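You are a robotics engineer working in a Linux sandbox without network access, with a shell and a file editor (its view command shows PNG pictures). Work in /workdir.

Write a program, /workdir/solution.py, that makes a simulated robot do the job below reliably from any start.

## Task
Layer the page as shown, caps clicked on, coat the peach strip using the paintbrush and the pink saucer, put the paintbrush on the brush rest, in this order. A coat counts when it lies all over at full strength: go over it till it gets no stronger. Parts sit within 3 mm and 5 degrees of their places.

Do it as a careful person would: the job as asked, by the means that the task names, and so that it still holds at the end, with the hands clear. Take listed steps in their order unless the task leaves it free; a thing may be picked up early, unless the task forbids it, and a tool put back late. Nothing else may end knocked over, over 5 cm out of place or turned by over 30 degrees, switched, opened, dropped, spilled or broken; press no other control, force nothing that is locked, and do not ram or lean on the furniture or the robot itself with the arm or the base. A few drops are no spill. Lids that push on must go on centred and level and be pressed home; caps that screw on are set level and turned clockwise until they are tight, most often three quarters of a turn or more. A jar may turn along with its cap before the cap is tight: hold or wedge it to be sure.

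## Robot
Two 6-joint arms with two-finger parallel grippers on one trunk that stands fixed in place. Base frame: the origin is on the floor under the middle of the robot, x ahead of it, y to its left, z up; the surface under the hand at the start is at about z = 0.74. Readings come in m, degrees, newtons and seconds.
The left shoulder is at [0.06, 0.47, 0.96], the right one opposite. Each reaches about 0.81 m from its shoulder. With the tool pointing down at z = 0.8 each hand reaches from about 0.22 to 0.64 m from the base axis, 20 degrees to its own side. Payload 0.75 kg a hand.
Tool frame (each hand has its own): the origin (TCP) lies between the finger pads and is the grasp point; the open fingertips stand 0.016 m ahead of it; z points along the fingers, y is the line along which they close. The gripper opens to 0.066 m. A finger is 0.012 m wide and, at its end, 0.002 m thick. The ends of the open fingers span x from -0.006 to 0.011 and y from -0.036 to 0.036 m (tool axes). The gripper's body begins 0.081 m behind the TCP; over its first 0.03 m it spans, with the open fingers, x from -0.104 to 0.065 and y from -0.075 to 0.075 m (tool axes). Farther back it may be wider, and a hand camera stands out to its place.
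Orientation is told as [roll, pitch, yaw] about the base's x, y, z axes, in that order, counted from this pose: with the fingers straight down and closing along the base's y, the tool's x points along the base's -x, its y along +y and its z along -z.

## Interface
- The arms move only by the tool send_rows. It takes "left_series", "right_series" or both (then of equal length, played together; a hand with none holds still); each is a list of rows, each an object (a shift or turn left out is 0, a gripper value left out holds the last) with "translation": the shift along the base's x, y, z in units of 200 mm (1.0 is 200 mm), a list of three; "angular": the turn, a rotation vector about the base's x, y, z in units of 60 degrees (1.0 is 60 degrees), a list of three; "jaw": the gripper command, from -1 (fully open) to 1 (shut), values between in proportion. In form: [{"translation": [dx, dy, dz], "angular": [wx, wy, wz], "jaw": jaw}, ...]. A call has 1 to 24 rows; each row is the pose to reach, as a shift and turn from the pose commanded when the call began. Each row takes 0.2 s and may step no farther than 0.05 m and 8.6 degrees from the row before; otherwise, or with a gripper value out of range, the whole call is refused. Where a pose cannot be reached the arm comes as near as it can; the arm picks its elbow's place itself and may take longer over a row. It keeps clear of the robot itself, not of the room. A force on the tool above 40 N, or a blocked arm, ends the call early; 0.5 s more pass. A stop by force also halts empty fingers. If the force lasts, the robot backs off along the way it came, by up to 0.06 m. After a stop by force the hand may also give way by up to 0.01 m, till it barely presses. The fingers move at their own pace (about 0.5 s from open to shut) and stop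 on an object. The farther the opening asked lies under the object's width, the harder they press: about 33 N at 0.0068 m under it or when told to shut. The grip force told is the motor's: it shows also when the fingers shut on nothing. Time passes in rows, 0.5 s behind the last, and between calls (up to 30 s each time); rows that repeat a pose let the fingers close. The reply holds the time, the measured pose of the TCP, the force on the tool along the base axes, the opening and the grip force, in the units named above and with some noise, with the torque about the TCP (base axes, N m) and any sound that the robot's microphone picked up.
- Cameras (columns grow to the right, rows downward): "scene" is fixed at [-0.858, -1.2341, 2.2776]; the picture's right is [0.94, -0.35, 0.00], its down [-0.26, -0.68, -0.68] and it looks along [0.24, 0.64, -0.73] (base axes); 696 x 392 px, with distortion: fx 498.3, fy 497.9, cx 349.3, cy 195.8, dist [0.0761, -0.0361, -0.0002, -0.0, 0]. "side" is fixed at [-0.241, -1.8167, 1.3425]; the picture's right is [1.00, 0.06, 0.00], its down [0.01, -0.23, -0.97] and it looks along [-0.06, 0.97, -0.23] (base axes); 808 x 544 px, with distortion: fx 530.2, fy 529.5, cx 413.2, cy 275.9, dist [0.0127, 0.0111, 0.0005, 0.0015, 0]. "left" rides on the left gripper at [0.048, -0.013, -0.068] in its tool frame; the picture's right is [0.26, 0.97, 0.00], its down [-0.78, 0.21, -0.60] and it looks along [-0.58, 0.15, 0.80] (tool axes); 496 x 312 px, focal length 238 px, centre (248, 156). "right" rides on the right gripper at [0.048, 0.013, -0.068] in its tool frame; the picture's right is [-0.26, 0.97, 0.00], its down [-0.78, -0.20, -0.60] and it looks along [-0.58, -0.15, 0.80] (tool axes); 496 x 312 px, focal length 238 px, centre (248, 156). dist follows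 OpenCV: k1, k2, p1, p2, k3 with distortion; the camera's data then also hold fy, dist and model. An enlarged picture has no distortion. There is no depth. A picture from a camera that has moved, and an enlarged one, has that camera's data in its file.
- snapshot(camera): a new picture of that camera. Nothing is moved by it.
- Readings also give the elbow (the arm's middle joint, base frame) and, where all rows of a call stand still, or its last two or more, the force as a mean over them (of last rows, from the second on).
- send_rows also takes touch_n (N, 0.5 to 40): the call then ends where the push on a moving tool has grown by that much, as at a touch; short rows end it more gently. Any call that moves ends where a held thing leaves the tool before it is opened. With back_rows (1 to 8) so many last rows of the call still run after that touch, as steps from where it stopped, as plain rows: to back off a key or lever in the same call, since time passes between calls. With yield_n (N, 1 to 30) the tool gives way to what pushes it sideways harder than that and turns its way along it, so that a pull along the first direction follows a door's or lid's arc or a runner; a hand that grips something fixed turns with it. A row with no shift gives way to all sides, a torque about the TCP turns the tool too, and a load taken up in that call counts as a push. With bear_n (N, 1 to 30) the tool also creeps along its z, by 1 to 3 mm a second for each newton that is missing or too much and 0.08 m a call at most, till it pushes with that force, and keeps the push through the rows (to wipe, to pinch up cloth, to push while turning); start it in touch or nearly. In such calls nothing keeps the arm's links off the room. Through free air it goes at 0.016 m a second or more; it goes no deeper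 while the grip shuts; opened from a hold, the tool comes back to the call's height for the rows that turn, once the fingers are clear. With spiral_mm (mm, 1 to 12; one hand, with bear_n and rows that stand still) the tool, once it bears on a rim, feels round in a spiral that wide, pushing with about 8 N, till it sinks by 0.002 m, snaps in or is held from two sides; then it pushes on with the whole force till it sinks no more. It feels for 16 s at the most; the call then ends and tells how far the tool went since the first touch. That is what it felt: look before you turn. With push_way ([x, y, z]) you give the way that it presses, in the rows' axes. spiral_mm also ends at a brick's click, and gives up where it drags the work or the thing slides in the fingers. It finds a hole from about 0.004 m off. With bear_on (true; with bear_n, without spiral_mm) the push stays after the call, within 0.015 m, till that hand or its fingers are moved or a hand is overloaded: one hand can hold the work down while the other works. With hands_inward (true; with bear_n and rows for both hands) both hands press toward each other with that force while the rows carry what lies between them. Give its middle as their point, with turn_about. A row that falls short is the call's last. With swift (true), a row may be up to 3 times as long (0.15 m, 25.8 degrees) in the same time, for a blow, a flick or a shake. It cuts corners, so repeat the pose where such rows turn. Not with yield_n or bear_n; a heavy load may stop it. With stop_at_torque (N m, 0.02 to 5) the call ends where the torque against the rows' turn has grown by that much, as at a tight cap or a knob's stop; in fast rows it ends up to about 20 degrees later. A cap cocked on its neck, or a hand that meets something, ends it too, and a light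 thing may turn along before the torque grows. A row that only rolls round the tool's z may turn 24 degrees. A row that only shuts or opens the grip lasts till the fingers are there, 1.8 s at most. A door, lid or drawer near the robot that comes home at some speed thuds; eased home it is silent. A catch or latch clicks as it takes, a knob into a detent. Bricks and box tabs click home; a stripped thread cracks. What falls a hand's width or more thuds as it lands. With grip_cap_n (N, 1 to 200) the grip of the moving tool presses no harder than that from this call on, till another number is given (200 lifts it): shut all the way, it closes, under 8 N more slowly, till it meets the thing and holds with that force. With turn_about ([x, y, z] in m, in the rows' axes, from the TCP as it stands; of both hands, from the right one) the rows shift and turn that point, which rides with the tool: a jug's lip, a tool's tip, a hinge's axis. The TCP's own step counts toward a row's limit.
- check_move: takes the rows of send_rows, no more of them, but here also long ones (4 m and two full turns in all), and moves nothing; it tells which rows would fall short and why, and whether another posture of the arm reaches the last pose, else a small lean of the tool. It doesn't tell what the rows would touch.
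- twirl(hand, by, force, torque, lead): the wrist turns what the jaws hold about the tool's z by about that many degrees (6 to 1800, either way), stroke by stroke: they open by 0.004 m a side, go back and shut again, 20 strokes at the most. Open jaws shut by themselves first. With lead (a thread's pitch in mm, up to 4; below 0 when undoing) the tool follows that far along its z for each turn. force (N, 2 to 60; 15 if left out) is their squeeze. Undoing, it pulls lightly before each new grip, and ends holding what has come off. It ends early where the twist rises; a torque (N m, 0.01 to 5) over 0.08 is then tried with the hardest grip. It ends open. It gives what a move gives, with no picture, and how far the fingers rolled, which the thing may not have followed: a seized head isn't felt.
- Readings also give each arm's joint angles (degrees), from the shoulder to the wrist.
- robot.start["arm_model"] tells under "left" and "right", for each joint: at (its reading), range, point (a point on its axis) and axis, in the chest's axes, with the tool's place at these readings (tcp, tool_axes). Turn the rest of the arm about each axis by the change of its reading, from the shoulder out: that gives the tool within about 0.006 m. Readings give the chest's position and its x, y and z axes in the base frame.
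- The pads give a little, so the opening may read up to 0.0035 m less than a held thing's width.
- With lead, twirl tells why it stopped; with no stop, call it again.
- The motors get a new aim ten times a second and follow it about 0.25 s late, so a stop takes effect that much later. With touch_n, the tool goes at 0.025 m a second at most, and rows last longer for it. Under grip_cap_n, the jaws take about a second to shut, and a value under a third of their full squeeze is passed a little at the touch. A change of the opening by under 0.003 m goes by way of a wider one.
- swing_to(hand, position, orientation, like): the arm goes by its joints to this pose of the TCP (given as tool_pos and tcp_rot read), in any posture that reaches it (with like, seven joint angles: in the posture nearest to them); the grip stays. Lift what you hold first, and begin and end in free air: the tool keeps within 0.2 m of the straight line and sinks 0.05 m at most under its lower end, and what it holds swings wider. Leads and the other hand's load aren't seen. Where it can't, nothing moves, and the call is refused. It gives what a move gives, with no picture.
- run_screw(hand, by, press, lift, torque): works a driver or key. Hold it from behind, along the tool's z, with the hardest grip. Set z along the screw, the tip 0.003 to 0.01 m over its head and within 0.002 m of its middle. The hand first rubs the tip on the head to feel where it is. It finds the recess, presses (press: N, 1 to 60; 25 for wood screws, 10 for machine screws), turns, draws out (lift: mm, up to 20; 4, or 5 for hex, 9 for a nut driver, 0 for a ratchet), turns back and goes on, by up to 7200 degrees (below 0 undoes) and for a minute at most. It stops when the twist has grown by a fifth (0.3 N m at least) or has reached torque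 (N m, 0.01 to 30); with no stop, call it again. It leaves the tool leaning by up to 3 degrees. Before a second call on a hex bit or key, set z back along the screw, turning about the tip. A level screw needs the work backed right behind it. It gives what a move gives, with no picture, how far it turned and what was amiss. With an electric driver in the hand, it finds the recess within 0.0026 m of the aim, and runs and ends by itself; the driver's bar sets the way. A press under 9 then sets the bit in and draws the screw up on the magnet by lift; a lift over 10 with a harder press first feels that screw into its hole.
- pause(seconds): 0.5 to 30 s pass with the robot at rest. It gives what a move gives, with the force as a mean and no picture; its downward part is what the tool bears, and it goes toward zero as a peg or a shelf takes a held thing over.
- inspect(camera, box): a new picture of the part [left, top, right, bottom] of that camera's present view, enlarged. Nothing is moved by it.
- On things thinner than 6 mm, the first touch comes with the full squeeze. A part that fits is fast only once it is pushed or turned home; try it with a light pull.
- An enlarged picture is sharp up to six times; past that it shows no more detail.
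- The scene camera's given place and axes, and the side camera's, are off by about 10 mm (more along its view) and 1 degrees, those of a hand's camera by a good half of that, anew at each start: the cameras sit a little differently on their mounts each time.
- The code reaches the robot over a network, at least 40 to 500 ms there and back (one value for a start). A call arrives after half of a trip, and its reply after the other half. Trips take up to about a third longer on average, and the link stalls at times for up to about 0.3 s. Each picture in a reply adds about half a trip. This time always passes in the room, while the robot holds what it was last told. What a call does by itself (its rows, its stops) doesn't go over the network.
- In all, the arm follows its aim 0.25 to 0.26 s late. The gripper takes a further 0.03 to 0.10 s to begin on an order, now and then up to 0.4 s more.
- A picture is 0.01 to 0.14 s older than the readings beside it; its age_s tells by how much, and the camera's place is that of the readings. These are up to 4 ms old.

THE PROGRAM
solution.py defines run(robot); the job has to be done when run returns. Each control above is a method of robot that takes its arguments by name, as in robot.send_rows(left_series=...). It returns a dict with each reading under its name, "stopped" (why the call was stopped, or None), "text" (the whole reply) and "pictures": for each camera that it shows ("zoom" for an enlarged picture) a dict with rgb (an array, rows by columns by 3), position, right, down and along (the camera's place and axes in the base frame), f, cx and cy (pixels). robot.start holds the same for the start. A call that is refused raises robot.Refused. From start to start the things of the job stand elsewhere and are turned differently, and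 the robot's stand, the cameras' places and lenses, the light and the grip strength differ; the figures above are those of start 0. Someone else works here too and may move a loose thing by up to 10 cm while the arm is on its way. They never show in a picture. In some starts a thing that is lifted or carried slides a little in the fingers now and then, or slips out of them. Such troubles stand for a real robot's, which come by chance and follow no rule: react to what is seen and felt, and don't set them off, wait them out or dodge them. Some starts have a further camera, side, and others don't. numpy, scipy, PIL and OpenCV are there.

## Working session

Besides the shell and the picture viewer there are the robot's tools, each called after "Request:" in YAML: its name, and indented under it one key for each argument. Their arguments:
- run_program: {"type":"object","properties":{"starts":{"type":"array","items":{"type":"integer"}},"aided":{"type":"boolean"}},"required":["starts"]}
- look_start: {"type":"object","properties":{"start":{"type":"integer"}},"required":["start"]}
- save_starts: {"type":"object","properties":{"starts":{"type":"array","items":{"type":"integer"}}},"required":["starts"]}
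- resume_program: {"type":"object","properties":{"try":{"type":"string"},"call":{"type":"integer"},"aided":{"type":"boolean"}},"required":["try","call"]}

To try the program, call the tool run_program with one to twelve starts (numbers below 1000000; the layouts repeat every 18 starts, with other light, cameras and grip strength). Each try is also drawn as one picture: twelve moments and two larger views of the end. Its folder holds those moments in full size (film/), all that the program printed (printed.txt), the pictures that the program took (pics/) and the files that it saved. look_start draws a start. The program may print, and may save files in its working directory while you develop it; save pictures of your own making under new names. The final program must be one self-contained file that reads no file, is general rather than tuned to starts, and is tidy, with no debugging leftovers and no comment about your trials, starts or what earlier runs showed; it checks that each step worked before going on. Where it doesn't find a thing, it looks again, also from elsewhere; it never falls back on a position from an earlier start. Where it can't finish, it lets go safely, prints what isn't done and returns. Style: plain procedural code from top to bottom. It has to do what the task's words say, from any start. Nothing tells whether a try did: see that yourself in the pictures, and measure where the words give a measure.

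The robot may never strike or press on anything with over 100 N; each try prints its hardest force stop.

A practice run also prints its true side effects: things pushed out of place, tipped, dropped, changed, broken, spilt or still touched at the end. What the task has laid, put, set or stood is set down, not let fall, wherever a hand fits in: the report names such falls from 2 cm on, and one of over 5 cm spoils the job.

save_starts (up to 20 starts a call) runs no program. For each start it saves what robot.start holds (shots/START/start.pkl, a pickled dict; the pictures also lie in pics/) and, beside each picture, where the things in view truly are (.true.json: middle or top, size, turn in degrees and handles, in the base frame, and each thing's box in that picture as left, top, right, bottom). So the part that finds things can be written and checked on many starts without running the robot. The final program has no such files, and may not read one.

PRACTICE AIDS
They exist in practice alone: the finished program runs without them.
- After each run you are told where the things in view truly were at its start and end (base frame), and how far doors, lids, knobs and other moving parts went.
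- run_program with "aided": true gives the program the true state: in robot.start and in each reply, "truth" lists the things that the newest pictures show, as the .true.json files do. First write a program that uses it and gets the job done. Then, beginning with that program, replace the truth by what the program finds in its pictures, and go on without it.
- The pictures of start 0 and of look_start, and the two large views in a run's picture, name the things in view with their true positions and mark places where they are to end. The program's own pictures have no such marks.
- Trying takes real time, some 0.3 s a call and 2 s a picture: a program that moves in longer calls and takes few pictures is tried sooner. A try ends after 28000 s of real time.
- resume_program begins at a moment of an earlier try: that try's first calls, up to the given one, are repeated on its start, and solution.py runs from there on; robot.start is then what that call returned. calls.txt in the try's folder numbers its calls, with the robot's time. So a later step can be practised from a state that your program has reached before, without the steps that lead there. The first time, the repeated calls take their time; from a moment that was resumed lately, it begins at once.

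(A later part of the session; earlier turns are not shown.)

```bash
cd /workdir; cat src/50_* src/60_*
```

```text
# ---------------------------------------------------------------- finding things

def sight_line(view, pixel, heights, above):
    """Where the ray through this pixel first comes that near to the ground."""
    ray = view.eye[:3, :3] @ np.r_[(pixel - view.centre) / view.f, 1]
    points = view.eye[:3, 3] + np.arange(0.03, 0.6, 0.001)[:, None] * ray / norm(ray)
    low = np.flatnonzero(height_over(heights, points) < above)
    return points[low[0]] if len(low) else None


def floor():
    """The height of what a cap may stand on."""
    return relief(world.brush, world.saucer, *world.caps, *world.posts, *world.fixtures[1:])[0]


def on_table(place):
    return -0.28 < place[0] < 0.26 and -0.63 < place[1] < 0.6 and place[2] < 0.06


def brass_spots(view):
    """Places in this view where there may be a loose cap."""
    heights, brass = floor(), brassiness(view.rgb)
    around = cv2.medianBlur((brass.clip(0, 1) * 255).astype(np.uint8), 41) / 255
    mask = cv2.morphologyEx(np.uint8((brass > 0.42) & (brass > around + 0.1) & ~view.fingers), cv2.MORPH_CLOSE, np.ones((5, 5)))
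    _, _, stats, middles = cv2.connectedComponentsWithStats(mask)
    spots = []
    for (_, _, wide, high, area), middle in zip(stats[1:], middles[1:]):
        place = sight_line(view, middle, heights, 6.5 * MM)
        if place is not None and on_table(place) and min(norm(p.pose[:2, 3] - place[:2]) for p in world.posts) > 0.011:
            size = view.f * 0.014 / depth(view, place)
            if size > 8 and area > 0.15 * size ** 2 and max(wide, high) < 3 * size:
                spots.append(place)
    return spots


def face_shades(view, frame, height, radii):
    """The brightness of a cap's face on rings of these radii."""
    pixels = project(view, carry(frame, turned([(r, height) for r in radii])))
    return np.log(sample(view.rgb[..., 1], pixels) + 10).reshape(len(radii), -1)


def fit_cap(view, place):
    """The cap near that place, be it upright, lying or upside down; None if there is none."""
    grounds = np.unique(height_at(floor(), place + turned(((0, 0), (6, 0)), 8)))
    ray = (place - view.eye[:3, 3]) / norm(place - view.eye[:3, 3])
    attitudes = [(np.eye(3), 6, 0.5), (ry(np.pi), 6, 0.5)] + [(rz(a * DEG) @ ry(np.pi / 2), 7, 15) for a in range(0, 360, 30)]
    best, best_score = None, -np.inf
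    for ground, (rotation, height, turning) in product(grounds, attitudes):
        middle = place + ray * (ground + height * MM - place[2]) / ray[2]
        cap = body("cap", pose(middle, rotation), CAP, checked=True)
        fit = locate([view], cap, cap.pose, np.r_[4 * MM, 4 * MM, 0.7 * MM, DEG, DEG, turning * DEG], 13, pose(middle))
        cap.pose, cap.lost = fit.pose, not fit.seen
        facing = ray @ cap.pose[:3, 2]
        face = -6 if facing > 0 else 4.8
        rim = np.mean(np.ptp(face_shades(view, cap.pose, face, (6.1, 7, 7.9)), axis=0) > 0.08)
        flat = face_shades(view, cap.pose, face, (4.7, 5.4))
        inner = face_shades(view, cap.pose, face, (2.4, 3, 3.3, 3.6))
        hole = np.mean(flat.min(0) - inner.min(0) > 0.1 + 2 * np.ptp(flat, axis=0))
        score = fit.share + 0.15 * rim + np.clip(1.5 * facing, -0.5, 0.5) * (hole - 0.35) - 0.35 * np.clip(-1.5 * facing, 0, 0.5)
        if score > best_score and (rotation[2, 2] > -0.5 or hole > 0.5):
            best, best_score = cap, score
    return None if best.lost else best


def likely_poses(views, kind, length, width, height, count):
    """Where a level bar of that size and kind stands out best in the views."""
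    cell, half = 0.002, 340
    xs = ys = cell * np.arange(-half, half)
    rows = abs(xs) < 0.3
    total, weight = np.zeros((2, len(xs), len(ys)), np.float32)
    for view in views:
        top, shown = from_above(view, xs[rows], ys, height)
        near = shown / (((xs[rows, None] - view.eye[0, 3]) ** 2 + (ys - view.eye[1, 3]) ** 2 + 0.02) ** 3).astype(np.float32)
        top = top @ np.float32(CUES[kind])
        total[rows] += near * (abs(top - cv2.blur(top, (7, 7))) if kind == "black" else top)
        weight[rows] += near
    image = np.where(weight > 0, total / (weight + 1e-9), total.sum() / (weight.sum() + 1e-9)).astype(np.float32)
    long, wide, found = round(length / cell), round(width / cell), []
    for yaw in np.arange(0, np.pi, 4 * DEG) if length > width else [0]:
        to_board = cv2.getRotationMatrix2D((half, half), yaw / DEG, 1)
        level = cv2.warpAffine(image, to_board, image.shape, flags=cv2.WARP_INVERSE_MAP | cv2.INTER_LINEAR, borderMode=cv2.BORDER_REPLICATE)
        sides, ends = cv2.blur(level, (3, long)), cv2.blur(level, (wide, 3))
        sides = np.maximum(np.roll(sides, wide // 2 + 4, 1), np.roll(sides, -(wide // 2) - 4, 1))
        ends = np.maximum(np.roll(ends, long // 2 + 4, 0), np.roll(ends, -(long // 2) - 4, 0))
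        score = cv2.blur(level, (wide, long)) - 0.8 * sides - 0.2 * ends
        for _ in range(count):
            _, best, _, (column, row) = cv2.minMaxLoc(score)
            cv2.circle(score, (column, row), 15, -np.inf, -1)
            found.append((best, pose(rz(yaw) @ [xs[row], ys[column], height], rz(yaw))))
    poses = []
    for _, frame in sorted(found, key=lambda pair: -pair[0]):
        if on_table(frame[:3, 3]) and all(norm(frame[:3, 3] - other[:3, 3]) > 0.03 for other in poses):
            poses.append(frame)
    return poses[:count]


def lay_flat(brush):
    """A brush that is seen about flat on level ground, its rest or the supports, lies exactly so."""
    axis = np.linspace([-0.09, 0, 0], [0.09, 0, 0], 7)
    grounds = height_at(floor(), carry(brush.pose, axis))
    heights = [(grounds[0] + 6.8 * MM, 1.2 * DEG)] * int(np.ptp(grounds) < MM) + [(seat[2, 3], 0) for seat in (ON_REST, ON_SUPPORTS) if lies_on(brush, seat)]
    for height, slope in heights:
        flat = brush_pose([*brush.pose[:2, 3], height], bearing(brush.pose[:, 0]), slope)
        if norm(carry(flat, axis) - carry(brush.pose, axis)).max() < 0.007:
            brush.pose = flat


def lies_on(brush, seat):
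    supports = np.array([[-0.046, 0, 0], [0.044, 0, 0]])
    return (abs(carry(brush.pose, supports) - carry(seat, supports)) < [0.025, 0.008, 0.007]).all()


def find(thing, views):
    """Seek a strip, the brush or the saucer all over these views."""
    if thing is world.brush:
        frames = [frame @ pose(rotation=rz(way)) for frame in likely_poses(views, "handle", 0.19, 0.012, 0.024, 3) for way in (0, np.pi)]
        doubt = np.r_[12 * MM, 5 * MM, 8 * MM, 5 * DEG, 8 * DEG, 4 * DEG]
    elif thing is world.saucer:
        frames = [shifted(frame, -4 * MM * UP) for frame in likely_poses(views, "paint", 0.056, 0.056, 0.018, 1)]
        doubt = np.r_[8 * MM, 8 * MM, 5 * MM, 8 * DEG, 8 * DEG, 0.1 * DEG]
    else:
        frames = likely_poses(views, thing.kind, STRIP_LENGTH, STRIP_WIDTH[thing.kind], PAGE_TOP, 8)
        frames = [pose(frame[:3, 3] - LAYER * UP, rz(wrap(bearing(frame[:, 0]), np.pi))) for frame in frames]
        doubt = np.r_[8 * MM, 6 * MM, 8 * MM, 10 * DEG, 4 * DEG, 4 * DEG]
    twins = [other for other in things() if other.kind == thing.kind and other is not thing]
    fits = [fit for fit in (locate(views, thing, frame, doubt, 13) for frame in frames)
            if fit.seen and all(norm(twin.pose[:2, 3] - fit.pose[:2, 3]) > 0.025 for twin in twins)]
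    if fits:
        thing.pose, thing.lost = max(fits, key=lambda fit: fit.count).pose, False
        if thing is world.brush:
            lay_flat(thing)
    return bool(fits)


def nearer_arm(place):
    return min(world.left, world.right, key=lambda arm: norm(place[:2] - arm.shoulder[:2]))


def look_at(arm, place, distance, way=0):
    """A picture from that far off, as steep as can be, with the hand turned by about way degrees.

    An empty hand looks between its fingers, a full one past them.
    """
    ray = arm.mount[:3, :3] @ [0.5, -0.4, 1] if arm.held else np.array([0, 0, 0.016]) - arm.mount[:3, 3]
    aim = pose(-arm.mount[:3, 3] - distance * ray / norm(ray))
    arm.jaw = arm.jaw if arm.held else WIDEST
    heights, points, outward = relief(arm.held)[-1], laden_hand(arm), bearing(place - arm.shoulder)
    for yaw, pitch in sorted(product(range(-150, 151, 30), range(-25, 40, 10)), key=lambda pair: abs(pair[0] - way) / 5 + pair[1]):
        tool = hand_pose(place, outward + yaw * DEG, pitch * DEG) @ aim
        if slack(arm, tool) > 0 and height_over(heights, carry(tool, points)).min() > 0.01:
            break
    else:
        tool = within_reach(arm, hand_pose(place + distance * UP, outward))
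    make_way(arm)
    travel(arm, tool)
    view = look(arm)
    sight(view)
    return view


def look_around(place):
    return [look_at(nearer_arm(place), place, 0.27, way) for way in (0, 60, -60)]


def seek(thing):
    """Find a lost thing again: around its last place, or else anywhere on the table."""
    if thing.lost and not find(thing, look_around(thing.pose[:3, 3])):
        if not any(find(thing, tour(arm)) for arm in (world.right, world.left)):
            raise Trouble("the %s isn't to be found" % NAMES[thing.kind])


def loose_caps():
    return [cap for cap in world.caps if all(post.cap is not cap for post in world.posts)]


def note_caps(views):
    """Note where the views show brass that isn't accounted for, the most often seen first."""
    spots = np.array([spot for view in views for spot in brass_spots(view)])
    for near in sorted((spots[norm(spots - spot) < 0.012] for spot in spots), key=len, reverse=True):
        place = np.median(near, axis=0)
        if all(norm(cap.pose[:2, 3] - place[:2]) > 0.013 for cap in world.caps):
            world.caps.append(body("cap", pose(place), CAP, checked=False))


def check_cap(cap):
    """Look closely at what seems to be a cap. It is put right or struck off."""
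    place = cap.pose[:3, 3]
    arm, found = nearer_arm(place), None
    spots = [spot for spot in brass_spots(look_at(arm, place, 0.16)) if norm(spot - place) < 0.02]
    world.caps.remove(cap)
    if spots:
        place = min(spots, key=lambda spot: norm(spot - place))
        found = fit_cap(look(arm, place), place)
    if found and all(norm(other.pose[:3, 3] - found.pose[:3, 3]) > 0.008 for other in world.caps if other.checked):
        world.caps.append(found)


# ---------------------------------------------------------------- picking and placing

def grasp(point, yaw, pitch, lowest):
    """The tool's pose with the pads' middle line through point and the fingertips' lowest corner at that height."""
    tool = hand_pose(point, yaw, pitch) @ pose([-PAD_MIDDLE, 0, 0])
    return tool @ pose([0, 0, (carry(tool, FINGER_TIP)[:, 2].min() - lowest) / np.cos(pitch)])


def ease(arm, tool, points, heights):
    """How easily the hand, given by these points, comes down to that pose: up to 2; minus infinity if it can't.

    A pose like one at which something has failed counts less.
    """
    spare = slack(arm, tool)
    if spare > 0:
        spare = min(spare, slack(arm, shifted(tool, HOVER * UP)))
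    free = room(heights, carry(tool, points)) if spare > 0 else -1
    if free < 0:
        return -np.inf
    failures = sum(abs((failed - tool)[:3] * [1, 1, 1, 15]).max() < 0.2 for failed in world.failures)
    return 0.8 * np.sqrt(min(spare / (15 * DEG), 1)) + 1.2 * np.sqrt(min(free / (6 * MM), 1)) - 0.6 * failures


def best(plans):
    return max((plan for plan in plans if plan and plan.score > -np.inf), key=lambda plan: plan.score, default=None)


def see_before_gripping(arm, thing):
    """Find the thing under the hand. Returns how it lies off the pose it was thought to have."""
    view, place = look(arm), thing.pose[:3, 3]
    sight(view)
    if thing.kind == "cap":
        turning = 8 if abs(thing.pose[2, 2]) < 0.5 else 0.1
        fit = locate([look(arm, place)], thing, thing.pose, np.r_[3 * MM, 3 * MM, 0.15 * MM, 0.1 * DEG, 0.1 * DEG, turning * DEG], 20, pose(place))
    else:
        doubt = np.r_[3 * MM, 3 * MM, 0.4 * MM, DEG, 0.3 * DEG, 1.5 * DEG] if thing is world.brush else spread(3, 1.5)
        fit = locate([view], thing, thing.pose, doubt, 9)
    if not fit.seen:
        thing.lost = True
        raise Setback("the %s has moved" % NAMES[thing.kind])
    return fit.moved


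def take(plan):
    """Pick up plan.thing with plan.arm at plan.tool, coming with the fingers plan.width apart."""
    arm, thing = plan.arm, plan.thing
    make_way(arm)
    arm.jaw = max(plan.width, 0.038)
    travel(arm, shifted(plan.tool, HOVER * UP))
    moved = see_before_gripping(arm, thing)
    thing.pose, tool = moved @ thing.pose, moved @ plan.tool
    if norm(tool[:3, 3] - plan.tool[:3, 3]) > 8 * MM:
        raise Setback("the %s has moved" % NAMES[thing.kind])
    arm.jaw = plan.width
    world.failures.append(plan.tool)
    move(arm, shifted(tool, 0.012 * UP), step=0.01)
    if settle(arm, shifted(tool, 0.012 * UP), 2 * MM, FINGER_TIP) > 6 * MM:
        raise Setback("the hand doesn't get to the " + NAMES[thing.kind])
    move(arm, tool, step=0.005)
    settle(arm, tool, MM, FINGER_TIP, 3)
    if push(arm) > TOUCH:
        send(arm, [command_for(arm, told_joints(arm), AT_REST)])
    set_jaw(arm, 0, 10 if thing.kind in STRIP_WIDTH else 200)
    if abs(opening(arm) + 0.002 - WIDTH[thing.kind]) > 0.005:
        thing.lost = True
        let_go(arm, plan.width)
        raise Setback("the fingers missed the " + NAMES[thing.kind])
    world.failures.pop()
    arm.held, arm.source = thing, Record(pose=thing.pose, tool=tool, width=plan.width)
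    arm.grip = inverse(thing.pose) @ tool @ pose(difference(tool, where(arm))[:3] * [1, 0, 1])


def fit_grip(arm, view, grips, pivot, doubt):
    """Find how the held thing sits in the fingers: near one of these grips, but for a slip about the pivot (tool's frame)."""
    thing, tool, fits = arm.held, where(arm), []
    for grip, (more, reach) in product(grips, ((0.5, 9), (1, 20), (2, 30))):
        fit = locate([view], thing, tool @ inverse(grip), doubt * more, reach, tool @ pivot)
        fit.score = fit.count - 1.5 * norm(difference(tool @ pivot, fit.moved @ tool @ pivot) / doubt) ** 2
        fits.append(fit)
    fit = best(fit for fit in fits if fit.seen)
    if not fit:
        raise Setback("the %s sits badly in the fingers" % NAMES[thing.kind])
    thing.pose, arm.grip = fit.pose, inverse(fit.pose) @ tool


def see_held(arm):
    """Look at a strip or a cap in the fingers. Returns the view."""
    view = look(arm)
    sight(view)
    if arm.held.kind == "cap":
        view = look(arm, arm.held.pose[:3, 3] - 0.015 * UP)
    fit_grip(arm, view, [arm.grip], pose(), np.array([3 * MM, 0.6 * MM, 3 * MM, DEG, 4 * DEG, DEG]))
    return view


def let_go(arm, width):
    """Open the fingers to that width and draw them up and clear, along their pads."""
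    if arm.held:
        arm.held.pose, arm.held = where(arm) @ inverse(arm.grip), None
    set_jaw(arm, width)
    across = where(arm)[:3, 1]
    move(arm, within_reach(arm, shifted(where(arm), HOVER * (UP - across[2] * across))), step=0.012)


def set_down(arm, tool, width):
    """Carry what is held till the tool is at that pose, and let go of it."""
    travel(arm, shifted(tool, 0.012 * UP))
    settle(arm, shifted(tool, 0.012 * UP), 2 * MM)
    move(arm, tool, step=0.004)
    let_go(arm, width)


def put_back(arm):
    """Set what is held down where it came from."""
    thing = arm.held
    if thing:
        laying = thing is world.brush and plan_laying(arm.source.pose, arm.grip, relief(thing))
        set_down(arm, laying.tool if laying else shifted(arm.source.tool, 2 * MM * UP), arm.source.width)
        thing.lost = True


def keep_trying(step, *arguments):
    """Do the step; after a setback, empty the hands and begin it again."""
    for attempt in range(8):
        try:
            for arm in (world.left, world.right) if attempt else ():
                put_back(arm)
            return step(*arguments)
        except Setback as setback:
            reason = str(setback)
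    raise Trouble(reason)
```

```bash
cd /workdir; cat src/70_* src/80_*
```

```text
# ---------------------------------------------------------------- the strips

def lies_at(strip, frame):
    return norm(carry(strip.pose, strip.points) - carry(frame, strip.points)).max() < 0.003


def plan_strip(strip, source, seat):
    """The best way to take the strip from the source pose to the seat, or None."""
    width = min(WIDEST, STRIP_WIDTH[strip.kind] + 0.014)
    heights, points, plans = relief(strip), hand_points(width), []
    for arm, x, pitch, deep in product((world.left, world.right), (-0.064, -0.03, 0.0, 0.04), range(0, 51, 10), (1, 0)):
        lowest = -(1.2 + 4.8 * np.sin(pitch * DEG)) * MM if deep else 0.7 * MM
        grip, drop = grasp([x, 0, LAYER / 2], 0, pitch * DEG, lowest), 1.2 * MM - min(lowest, -0.8 * MM)
        score = ease(arm, source @ grip, points, heights) + ease(arm, shifted(seat @ grip, drop * UP), points, heights)
        score += 2 * deep - abs(pitch - 10) / (40 if deep else 15) - 8 * x - norm(source[:2, 3] - seat[:2, 3])
        plans.append(Record(score=score, arm=arm, thing=strip, tool=source @ grip, width=width, seat=seat, drop=drop))
    return best(plans)


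def move_strip(plan):
    """Take a strip and lower it to its seat, its holes over the posts."""
    arm, strip, seat = plan.arm, plan.thing, plan.seat
    take(plan)
    tops = [post.pose[2, 3] + POST_FREE for post in world.posts if abs(post.pose[1, 3] - seat[1, 3]) < 0.01]
    for _ in range(4):
        travel(arm, shifted(seat @ arm.grip, (0.05 - seat[2, 3]) * UP))
        see_held(arm)
        holes = carry(inverse(arm.grip), [[-POST_X, 0, 0], [POST_X, 0, 0]])
        settle(arm, shifted(seat @ arm.grip, (max(tops, default=0.03) + 0.003 - seat[2, 3]) * UP), points=holes)
        move(arm, shifted(seat @ arm.grip, plan.drop * UP), step=0.004)
        if carry(where(arm), holes)[:, 2].max() < seat[2, 3] + plan.drop + 0.004:
            break
        move(arm, shifted(where(arm), 0.02 * UP), step=0.01)
    else:
        raise Setback("the %s doesn't go over its posts" % NAMES[strip.kind])
    let_go(arm, min(WIDEST, STRIP_WIDTH[strip.kind] + 0.010))
    strip.lost, view = True, look(arm)
    sight(view)
    fit = locate([view], strip, seat, spread(3, 1.5), 9)
    strip.pose = fit.pose
    if not (fit.seen and lies_at(strip, seat)):
        raise Setback("the %s doesn't lie in its place" % NAMES[strip.kind])
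    strip.pose, strip.lost = seat, False


def lay_layer(level):
    """Lay the strips of one layer. Where no one arm reaches all the way, a strip goes by way of another place."""
    kind, places = LAYERS[level]
    strips = [strip for strip in world.strips if strip.kind == kind]
    seats = [pose([0, y, PAGE_TOP + level * LAYER]) for y in places]
    for _ in range(8):
        for strip in strips:
            seek(strip)
        empty = [seat for seat in seats if not any(lies_at(strip, seat) for strip in strips)]
        loose = [strip for strip in strips if not any(lies_at(strip, seat) for seat in seats)]
        if not empty:
            return
        stops = [pose([0, y, PAGE_TOP]) for _, y in SUPPLY] + [pose([0, y, seats[0][2, 3]]) for y in (-POST_Y, POST_Y)]
        stops = [stop for stop in stops if (height_over(relief(*world.posts)[0], carry(stop, strips[0].points)) > -MM).all()]
        plan = (best(plan_strip(strip, strip.pose, seat) for strip, seat in product(loose, empty))
                or best(plan_strip(strip, strip.pose, empty[0]) for strip in strips if strip not in loose)
                or best(plan_strip(strip, strip.pose, stop) for strip, stop in product(loose, stops)
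                        if plan_strip(strip, stop, empty[0])))
        if not plan:
            break
        move_strip(plan)
    raise Trouble("no arm can bring the %s to its place" % NAMES[kind])


# ---------------------------------------------------------------- the caps

CAP_PITCHES = (0, 10, 20, 27, 34, 40, 45, -15, -30)
CAP_OPENINGS, CAP_RELEASE = (0.03, 0.023), 0.021


def cap_grasp(middle, yaw, pitch, above):
    """The tool's pose on an upright cap, with the fingertips that far above its bottom."""
    return grasp(middle + (above / 2 + 0.5 * MM) * UP, yaw, pitch * DEG, middle[2] - 6 * MM + above)


def turn_to_cap(arm, middle, pitch, above, widths, heights):
    """The best heading and opening of the hand at an upright cap."""
    plans = []
    for width, yaw in product(widths, range(-150, 151, 15)):
        tool = cap_grasp(middle, bearing(middle - arm.shoulder) + yaw * DEG, pitch, above)
        score = ease(arm, tool, hand_points(width), heights) - abs(yaw) / 400 + 50 * (width - widths[0])
        plans.append(Record(score=score, arm=arm, tool=tool, width=width, pitch=pitch, above=above))
    return best(plans)


def ways_to_seat(post):
    """How the arms could hold a cap on this post, the best way first."""
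    heights, middle = relief(post), post.pose[:3, 3] + 6 * MM * UP
    ways = [turn_to_cap(arm, middle, pitch, above, [CAP_RELEASE], heights)
            for arm, pitch, above in product((world.right, world.left), CAP_PITCHES[:-2], (3.5 * MM, 5 * MM))]
    for way in filter(None, ways):
        way.score -= (way.pitch / 40) ** 2 + 150 * way.above
    return sorted(filter(None, ways), key=lambda way: -way.score)


def plan_seating(cap, ways):
    """The best way to take this cap straight to its post, or None."""
    heights, plans = relief(cap), []
    for way in ways if tilt(cap.pose) < 20 * DEG else ():
        plan = turn_to_cap(way.arm, cap.pose[:3, 3], way.pitch, way.above, CAP_OPENINGS, heights)
        if plan:
            plan.score, plan.thing, plan.way = plan.score + way.score, cap, way
            plans.append(plan)
    return best(plans)


def free_spots(heights, arms, count=8):
    """Places on the bare board with room for a cap and the fingers, as near to these arms as can be."""
    ring = turned(((0, 0), (12, 0)), 8)
    spots = [np.array([x, y, BOARD_TOP]) for x, y in product(np.arange(-0.13, 0.131, 0.02), np.arange(-0.4, 0.401, 0.02))]
    spots = [spot for spot in spots if (abs(height_at(heights[::len(ROOMS) - 1], spot + ring) - BOARD_TOP) < MM).all()]
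    return sorted(spots, key=lambda spot: max(abs(norm(spot[:2] - arm.shoulder[:2]) - 0.45) for arm in arms))[:count]


def takes_for_standing(arm, cap, heights):
    """Ways to grip a cap, each with the hand's pitch at which it is then set down nearer to upright."""
    middle, axis = cap.pose[:3, 3], cap.pose[:3, 2]
    if axis[2] > 0.5:
        plans = [turn_to_cap(arm, middle, pitch, 3 * MM, CAP_OPENINGS, heights) for pitch in CAP_PITCHES]
        return [(plan, plan.pitch) for plan in plans if plan]
    lying, takes = axis[2] > -0.5, []
    yaws = bearing(axis) + np.arange(4) * np.pi / 2 if lying else np.arange(0, 360, 20) * DEG
    for yaw, pitch, width, along in product(yaws, (-42, -34, -25, -15, 0, 20, 30, 40, 48), CAP_OPENINGS, (0, 2 * MM * lying)):
        tool = grasp(middle + along * axis, yaw, pitch * DEG, middle[2] - 5 * MM)
        score = ease(arm, tool, hand_points(width), heights) + 50 * (width - CAP_OPENINGS[0]) - 50 * along
        plan = Record(score=score, tool=tool, width=width, pitch=pitch)
        way = round(-axis @ rz(yaw)[:, 0]) if lying else np.sign(pitch)
        takes += [(plan, pitch - way * by) for by in (0, 65, 75, 85) if -42 <= pitch - way * by <= 48 and score > -np.inf]
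    return takes


def plan_standing(cap, seater):
    """The best way to turn a cap toward upright, or to bring it where that arm can get at it; None if there is none."""
    heights, plans = relief(cap), []
    for arm in (world.right, world.left):
        takes = takes_for_standing(arm, cap, heights)
        takes = sorted(takes, key=lambda take: take[0].score + abs(take[0].pitch - take[1]) / 25, reverse=True)[:12]
        for spot, (plan, pitch), yaw in product(free_spots(heights, (arm, seater)), takes, range(-120, 121, 30)):
            tool = hand_pose(spot, bearing(spot - arm.shoulder) + yaw * DEG, pitch * DEG)
            held = tool @ inverse(plan.tool) @ cap.pose
            lowest = min(carry(held, CAP)[:, 2].min(), carry(tool, FINGER_TIP)[:, 2].min())
            tool = shifted(tool, np.r_[spot[:2] - held[:2, 3], BOARD_TOP + 1.5 * MM - lowest])
            score = plan.score + ease(arm, tool, hand_points(CAP_OPENINGS[-1]), heights) - abs(yaw) / 400 - (pitch / 60) ** 2
            score += abs(plan.pitch - pitch) / 25 - 8 * max(norm(spot[:2] - seater.shoulder[:2]), 0.5)
            plans.append(Record(score=score, arm=arm, thing=cap, tool=plan.tool, width=plan.width, goal=tool))
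    return best(plans)


def seat_cap(plan, post):
    """Take a cap and press it on the post till it clicks."""
    arm, cap = plan.arm, plan.thing
    take(plan)
    seat = pose(post.pose[:3, 3] + 6 * MM * UP, plan.way.tool[:3, :3] @ arm.grip[:3, :3].T)
    for offset in np.array([(0, 0, 0), (0, 0, 0), (1.5, 0, 0), (-1.5, 0, 0)]) * MM:
        travel(arm, shifted(seat @ arm.grip, 0.022 * UP))
        view = see_held(arm)
        if height_over(relief(cap, post)[0], carry(seat @ arm.grip, hand_points(opening(arm)))).min() < 0:
            break
        fit = locate([view], post, post.pose, np.r_[MM, MM, 0.5 * MM, np.full(3, 0.1 * DEG)], 13)
        goal = shifted(seat @ arm.grip, offset + (fit.pose - post.pose)[:3, 3] * fit.seen)
        settle(arm, shifted(goal, 0.011 * UP), points=carry(inverse(arm.grip), [-6 * MM * UP]))
        world.sounds = []
        move(arm, shifted(goal, 0.004 * UP), step=0.003)
        press(arm, goal, 12)
        if world.sounds[-1:] != ["snap"] and where(arm)[2, 3] < goal[2, 3] + 0.004:
            press(arm, goal, 22)
        if world.sounds[-1:] == ["snap"]:
            let_go(arm, CAP_RELEASE)
            cap.pose, post.cap = seat, cap
            return
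        move(arm, shifted(where(arm), 0.015 * UP), step=0.005)
    world.failures.append(plan.way.tool)
    raise Setback("a cap doesn't click on its post")


def stock_caps():
    """Look closely at all that may be a cap, and search the table if that leaves none."""
    for cap in loose_caps():
        if cap.lost:
            world.caps.remove(cap)
            note_caps(look_around(cap.pose[:3, 3]))
    for arm in (None, world.right, world.left, world.right):
        if arm:
            note_caps(tour(arm))
        for cap in loose_caps():
            if not cap.checked:
                check_cap(cap)
        if loose_caps():
            return
    raise Trouble("no more caps are to be found")


def cap_post(post):
    ways = ways_to_seat(post)
    if not ways:
        raise Trouble("a post is out of reach")
    ways = [way for way in ways if way.score > ways[0].score - 0.8]
    for _ in range(6):
        stock_caps()
        caps = sorted(loose_caps(), key=lambda cap: tilt(cap.pose) + norm(cap.pose[:2, 3] - ways[0].arm.shoulder[:2]))
        plan = best(plan_seating(cap, ways[:8]) for cap in caps)
        if plan:
            return seat_cap(plan, post)
        plan = next(filter(None, (plan_standing(cap, ways[0].arm) for cap in caps)), None)
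        if not plan:
            break
        take(plan)
        set_down(plan.arm, plan.goal, CAP_OPENINGS[-1])
        plan.thing.checked = False
    raise Trouble("the caps that are left can't be gripped")
```

```bash
cd /workdir; cat src/85_* src/87_* src/90_*
```

```text
# ---------------------------------------------------------------- the brush

BRUSH_OPENING, BRUSH_RELEASE = 0.03, 0.022
SHALLOW, DEEP = (6 * MM, 4.5 * MM), (8.5 * MM, 7.5 * MM)


def brush_pose(place, yaw, slope=0.0):
    return pose(place, rz(yaw) @ ry(slope))


def level_brush(frame):
    return brush_pose(frame[:3, 3], bearing(frame[:, 0]), -np.arcsin(frame[2, 0]))


def rolled(grip, degrees):
    """The grip, rolled about the handle."""
    return pose(rotation=rx(degrees * DEG)) @ grip


def centred(grip, roll):
    """The grip with the handle midway between the pads and along them, rolled by that many degrees."""
    handle = inverse(grip)
    return rolled(inverse(pose(handle[:3, 3] * [1, 0, 1], ry(np.arctan2(-handle[2, 0], handle[0, 0])))), roll)


def roll_of(grip):
    return np.arctan2(grip[2, 1], abs(grip[1, 1])) * np.sign(grip[1, 1]) / DEG


def brush_grips(xs, pitches, depths, ways=(1,)):
    """Poses of the tool in the brush's frame; pitches are counted toward the bristles, from across the handle."""
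    return [Record(tool=grasp(np.array([x, 0, 0]), (way < 0) * np.pi, way * pitch * DEG, -below), x=x, pitch=pitch, score=100 * below)
            for x, pitch, below, way in product(xs, pitches, depths, ways)]


def rate_grips(frame, grips, heights):
    """Plans to take a brush that lies at that pose, one for each of these grips that can be had."""
    plans, points = [], hand_points(BRUSH_OPENING)
    for grip in grips:
        tool = level_brush(frame) @ grip.tool
        score = grip.score + ease(world.right, tool, points, heights)
        plans.append(Record(score=score, arm=world.right, thing=world.brush, tool=tool, width=BRUSH_OPENING, grip=grip))
    return sorted((plan for plan in plans if plan.score > -np.inf), key=lambda plan: -plan.score)


def plan_laying(frame, grip, heights):
    """The best pose of the tool to lay the brush there, so nearly flat that it settles flat; None if there is none."""
    plans, points = [], hand_points(BRUSH_RELEASE)
    for askew, drop in product((0, 0.3, 0.6), (1, 2.5, 4, 7)):
        tool = shifted(frame @ rolled(grip, -askew * roll_of(grip)), drop * MM * UP)
        plans.append(Record(score=ease(world.right, tool, points, heights) - askew - drop / 5, tool=tool))
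    return best(plans)


def lay_brush(frame):
    arm = world.right
    plan = plan_laying(frame, arm.grip, relief(world.brush))
    if not plan:
        raise Setback("the paintbrush has shifted in the fingers")
    set_down(arm, plan.tool, BRUSH_RELEASE)
    see_brush()


def see_brush():
    """Find the brush anew from above."""
    brush = world.brush
    view = look_at(world.right, brush.pose[:3, 3], 0.22)
    fit = locate([view], brush, level_brush(brush.pose), np.r_[4 * MM, 3 * MM, MM, 5 * DEG, 2 * DEG, 3 * DEG], 9)
    brush.pose, brush.lost = fit.pose, not fit.seen
    lay_flat(brush)
    seek(brush)


def carrying_grips(heights):
    """Grips with which the brush can be taken from level ground and laid across the empty supports of a strip."""
    grips = brush_grips((0.015, 0, -0.015, -0.076), (15, 30, 45), SHALLOW)
    for grip in grips:
        layings = [plan_laying(ON_SUPPORTS, rolled(grip.tool, roll), heights) for roll in (-30, 30)]
        grip.score += min(laying.score if laying else -3 for laying in layings) - 12 * abs(grip.x - 0.005)
    return [grip for grip in grips if plan_laying(ON_SUPPORTS, grip.tool, heights)]


def clear_places(heights):
    """Poses in which the brush would lie flat, with a score for how far it is from all else."""
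    bare = [cv2.distanceTransform(np.uint8(abs(heights[0] - ground) < MM), cv2.DIST_L2, 3) * CELL for ground in (BOARD_TOP, 0)]
    places = []
    for x, y, yaw in product(np.arange(-0.08, 0.101, 0.02), np.arange(-0.54, -0.19, 0.015), range(-45, 106, 15)):
        for ground, clearances in zip((BOARD_TOP, 0), bare):
            frame = brush_pose([x, y, ground + 6.5 * MM], yaw * DEG)
            ends = carry(frame, np.linspace([-0.096, 0, 0], BRUSH_TIP, 12))
            clearance = height_at(clearances, ends).min()
            if clearance > 0.014 and abs(ends[:, 0]).max() < 0.17 and ends[:, 1].min() > -0.56:
                places.append((min(clearance, 0.04) * 60, frame))
    return sorted(places, key=lambda pair: -pair[0])


def move_brush_aside():
    """Lay the brush flat on a clear spot."""
    brush, arm = world.brush, world.right
    seek(brush)
    grips = brush_grips((0.015, 0, 0.03, -0.02, 0.045, -0.04), (0, 15, -15, 30, -30), (7.5 * MM, *SHALLOW), (1, -1))
    for grip in grips:
        grip.score -= 15 * abs(grip.x - 0.015) + abs(grip.pitch) / 40 + 0.4 * grip.score
    heights, points, plans = relief(brush), hand_points(BRUSH_OPENING), []
    takes = rate_grips(brush.pose, grips, heights)[:10]
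    later_grips = sorted(carrying_grips(relief(brush, *world.strips, *world.caps)), key=lambda grip: -grip.score)[:6]
    for clear, frame in clear_places(heights)[:80]:
        for later, plan in product(rate_grips(frame, later_grips, heights)[:1], takes):
            goal = frame @ plan.grip.tool
            goal = shifted(goal, max(1.5 * MM, frame[2, 3] - 5.5 * MM - carry(goal, FINGER_TIP)[:, 2].min()) * UP)
            plans.append(Record(score=plan.score + clear + later.score + ease(arm, goal, points, heights), take=plan, goal=goal))
    plan = best(plans)
    if not plan:
        raise Trouble("the paintbrush can't be gripped")
    take(plan.take)
    set_down(arm, plan.goal, BRUSH_OPENING)
    see_brush()


# ---------------------------------------------------------------- painting

PAINT_TOP, STROKE_END, STROKE_LANES = PAGE_TOP + 3 * LAYER, 0.061, (-7 * MM, 12 * MM)
FULL_STRENGTH = 0.78


def aim_brush(surface, grip, yaws, slopes, heights):
    """The best pose of the brush's tip, pressed lightly on the surface's origin, with the tool's pose as seen from the tip."""
    aims, hold = [], pose(-BRUSH_TIP) @ grip
    points = np.vstack([hand_points(WIDTH["brush"]), carry(inverse(grip), HANDLE)])
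    for yaw, slope in product(yaws, slopes):
        tip = surface @ brush_pose(-0.011 * np.sin(slope * DEG) * UP, yaw * DEG, slope * DEG)
        score = ease(world.right, tip @ hold, points, heights) - abs(yaw - yaws[0]) / 150 - abs(slope - slopes[0]) / 25
        aims.append(Record(score=score, tip=tip, hold=hold))
    return best(aims)


def stroke_ends(grip, heights):
    """The aims of the brush at the far and the near end of a stroke; None for one that is out of reach."""
    return [aim_brush(pose([x, 0, PAINT_TOP]), grip, yaws, (35, 30, 25), heights)
            for x, yaws in ((STROKE_END, (50, 40, 60, 30, 70)), (-STROKE_END, (70, 80, 60, 90, 50)))]


def painting_grips(heights):
    """Deep grips with which the strip is in reach and the brush can be laid on its rest, whichever way the handle rolls."""
    grips = brush_grips((-0.017, -0.076), (45, 38, 30), DEEP)
    for grip, roll in product(grips, (-30, 30)):
        tool = rolled(grip.tool, roll)
        needs = [stroke_ends(tool, heights)[0], plan_laying(ON_REST, tool, heights)]
        grip.score += sum(need.score if need else -5 for need in needs) / 2 + 20 * grip.x
    return [grip for grip in grips if grip.score > max(grip.score for grip in grips) - 1.5]


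def take_for_painting():
    """Take the brush deep between the fingers. For that it has to lie high: on its rest, or else on the supports."""
    brush = world.brush
    for _ in range(6):
        seek(brush)
        heights, flat = relief(brush), abs(brush.pose[2, 2]) > np.cos(15 * DEG)
        plan = flat and best(rate_grips(brush.pose, painting_grips(heights), heights))
        if plan:
            return take(plan)
        plan = flat and best(rate_grips(brush.pose, carrying_grips(heights), heights))
        if plan:
            take(plan)
            show_brush()
            lay_brush(ON_SUPPORTS)
        else:
            move_brush_aside()
    raise Trouble("the paintbrush can't be gripped for painting")


def watch_page():
    """Bring the left hand to where its camera sees the whole page and what is held beside it."""
    arm = world.left
    post = within_reach(arm, hand_pose([0, 0.24, 0.22], -90 * DEG, 8 * DEG))
    if norm(where(arm)[:3, 3] - post[:3, 3]) > 0.02:
        arm.jaw = WIDEST
        travel(arm, post)


def show_brush():
    """Let the left camera find how the brush sits in the fingers. Returns whether there is paint on the bristles.

    The handle has six sides, and under load it rolls till two of them lie against the pads.
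    """
    arm = world.right
    unrolled = centred(arm.grip, 0)
    travel(arm, within_reach(arm, brush_pose([0.03, -0.11, 0.06], 20 * DEG, 25 * DEG) @ pose(-BRUSH_TIP) @ unrolled))
    watch_page()
    sight(look(world.left))
    view = look(world.left, carry(where(arm) @ inverse(arm.grip), [0.1, 0, 0]), 0.2)
    fit_grip(arm, view, [rolled(unrolled, roll) for roll in (0, -30, 30)], inverse(unrolled) @ pose([unrolled[0, 3], 0, 0]),
             np.array([4 * MM, 1.2 * MM, 2 * MM, 3 * DEG, 4 * DEG, 0.7 * DEG]))
    inside = fill(np.zeros(view.fingers.shape, np.uint8), view, carry(world.brush.pose, BRISTLES)) > 0
    arm.grip = centred(arm.grip, 30 * np.clip(round(roll_of(arm.grip) / 30), -1, 1))
    return np.sum(cue(view, "paint")[inside] > 30) > 0.25 * inside.sum()


def shades():
    """How light the coat is against the bare ends of the strip, in six patches along either edge."""
    view = look(world.left, [0, 0, PAINT_TOP], 0.26)
    coated, bare = (from_above(view, xs * MM, np.r_[-22:-11, 12:23] * MM, PAINT_TOP)[0][..., 1:].sum(-1)
                    for xs in (np.arange(-73.5, 74), np.r_[-97:-78, 79:98]))
    return cv2.resize(coated, (2, 6), interpolation=cv2.INTER_AREA) / np.percentile(bare, 65)


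def dip(deeper):
    """Press the bristles flat in the saucer, and work them to and fro."""
    arm, saucer = world.right, world.saucer
    seek(saucer)
    doubt = np.r_[4 * MM, 4 * MM, 0.1 * MM, 0.3 * DEG, 0.3 * DEG, 0.1 * DEG]
    fit = locate([look_at(arm, saucer.pose[:3, 3], 0.21)], saucer, saucer.pose, doubt, 13)
    saucer.pose, saucer.lost = fit.pose, not fit.seen
    seek(saucer)
    pool = pose(carry(saucer.pose, -deeper * UP), turn(np.cross(UP, saucer.pose[:3, 2])))
    yaws = bearing(pool[:3, 3] - arm.shoulder) / DEG + np.array([0, 25, -25, 50, -50, 75, -75])
    aim = aim_brush(pool, arm.grip, yaws, (52, 46, 40, 34), relief(world.brush, saucer))
    if not aim:
        raise Trouble("the saucer is out of the brush's reach")
    travel(arm, shifted(aim.tip @ aim.hold, 0.025 * UP))
    move(arm, *[aim.tip @ pose([0, by * MM, 0]) @ aim.hold for by in (0, 8, -8, 8, -8, 0)], step=0.009)
    move(arm, shifted(where(arm), HOVER * UP), step=0.012)


def stroke(deeper):
    """Brush down one side of the strip and up the other, three times over."""
    arm = world.right
    ends = stroke_ends(arm.grip, relief(world.brush))
    if not all(ends):
        raise Setback("the paintbrush has shifted in the fingers")
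    corners = [shifted(ends[end].tip, [0, STROKE_LANES[lane], -deeper]) for end, lane in ((0, 0), (0, 1), (1, 1), (1, 0))]
    tips, hold = corners[:1], ends[0].hold
    for corner in 3 * (corners[1:] + corners[:1]):
        tips += between(tips[-1], corner, 0.012, 5 * DEG)
    travel(arm, shifted(tips[0] @ hold, 0.02 * UP))
    move(arm, *[within_reach(arm, tip @ hold) for tip in tips], step=0.016)
    move(arm, shifted(where(arm), HOVER * UP), step=0.012)


def coat_strip():
    """Dip and brush till the coat is dark all along the strip and gets no stronger; press harder where a round adds nothing."""
    take_for_painting()
    show_brush()
    before, deeper = shades(), 0
    for _ in range(14):
        dip(deeper)
        if show_brush():
            stroke(deeper / 4)
            show_brush()
        now = shades()
        if (before - now).max() < 0.05:
            if now.max() < FULL_STRENGTH:
                return
            deeper = min(deeper + 2 * MM, 8 * MM)
        before = now
    print("The coat may not be at full strength everywhere.")


def rest_brush():
    """Lay the brush on its rest, and see that it lies there."""
    if not world.right.held:
        seek(world.brush)
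        if lies_on(world.brush, ON_REST):
            return
        take_for_painting()
        show_brush()
    lay_brush(ON_REST)
    if not lies_on(world.brush, ON_REST):
        raise Setback("the paintbrush doesn't lie on its rest")


# ---------------------------------------------------------------- the job

def set_up(robot):
    world.robot, world.reply, world.sounds, world.failures = robot, robot.start, [], []
    world.left, world.right = make_arm("left", -1), make_arm("right", 1)
    lay_out_board()
    for arm in (world.left, world.right):
        swing(arm, told_joints(arm))


def survey():
    views = calibrate_arm(world.right)
    find(world.brush, views)
    find(world.saucer, views)
    note_caps(views + calibrate_arm(world.left))


def clear_brush():
    seek(world.brush)
    if not lies_on(world.brush, ON_REST):
        move_brush_aside()


def check_page():
    """See that every post has its cap, and cap it anew if not."""
    park(world.right)
    watch_page()
    sight(look(world.left))
    views = {side: look(world.left, [side * POST_X, 0, 0.04], 0.15) for side in (1, -1)}
    for post in filter(lambda post: post.cap, world.posts):
        view = views[np.sign(post.pose[0, 3])]
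        inside = fill(np.zeros(view.fingers.shape, np.uint8), view, carry(post.cap.pose, CAP)) & ~view.fingers > 0
        if np.sum(brassiness(view.rgb)[inside] > 0.35) < 0.3 * inside.sum():
            post.cap.lost, post.cap = True, None
    for post in filter(lambda post: not post.cap, world.posts):
        cap_post(post)


def withdraw():
    for arm in (world.right, world.left):
        put_back(arm)
        park(arm)


def run(robot):
    set_up(robot)
    steps = [("finding the things", survey), ("getting the paintbrush out of the way", clear_brush)]
    steps += [("laying the %s layer" % kind, lay_layer, level) for level, (kind, _) in enumerate(LAYERS)]
    steps += [("capping post %d" % number, cap_post, post) for number, post in enumerate(world.posts, 1)]
    steps += [("checking the page", check_page), ("coating the peach strip", coat_strip), ("laying the paintbrush on its rest", rest_brush)]
    try:
        while steps:
            keep_trying(*steps[0][1:])
            steps.pop(0)
    except (Trouble, robot.Refused) as trouble:
        print("Stopped: %s. Not done: %s." % (trouble, "; ".join(step[0] for step in steps)))
    try:
        keep_trying(withdraw)
    except (Trouble, robot.Refused) as trouble:
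        print("The arms are not drawn back: %s." % trouble)
```

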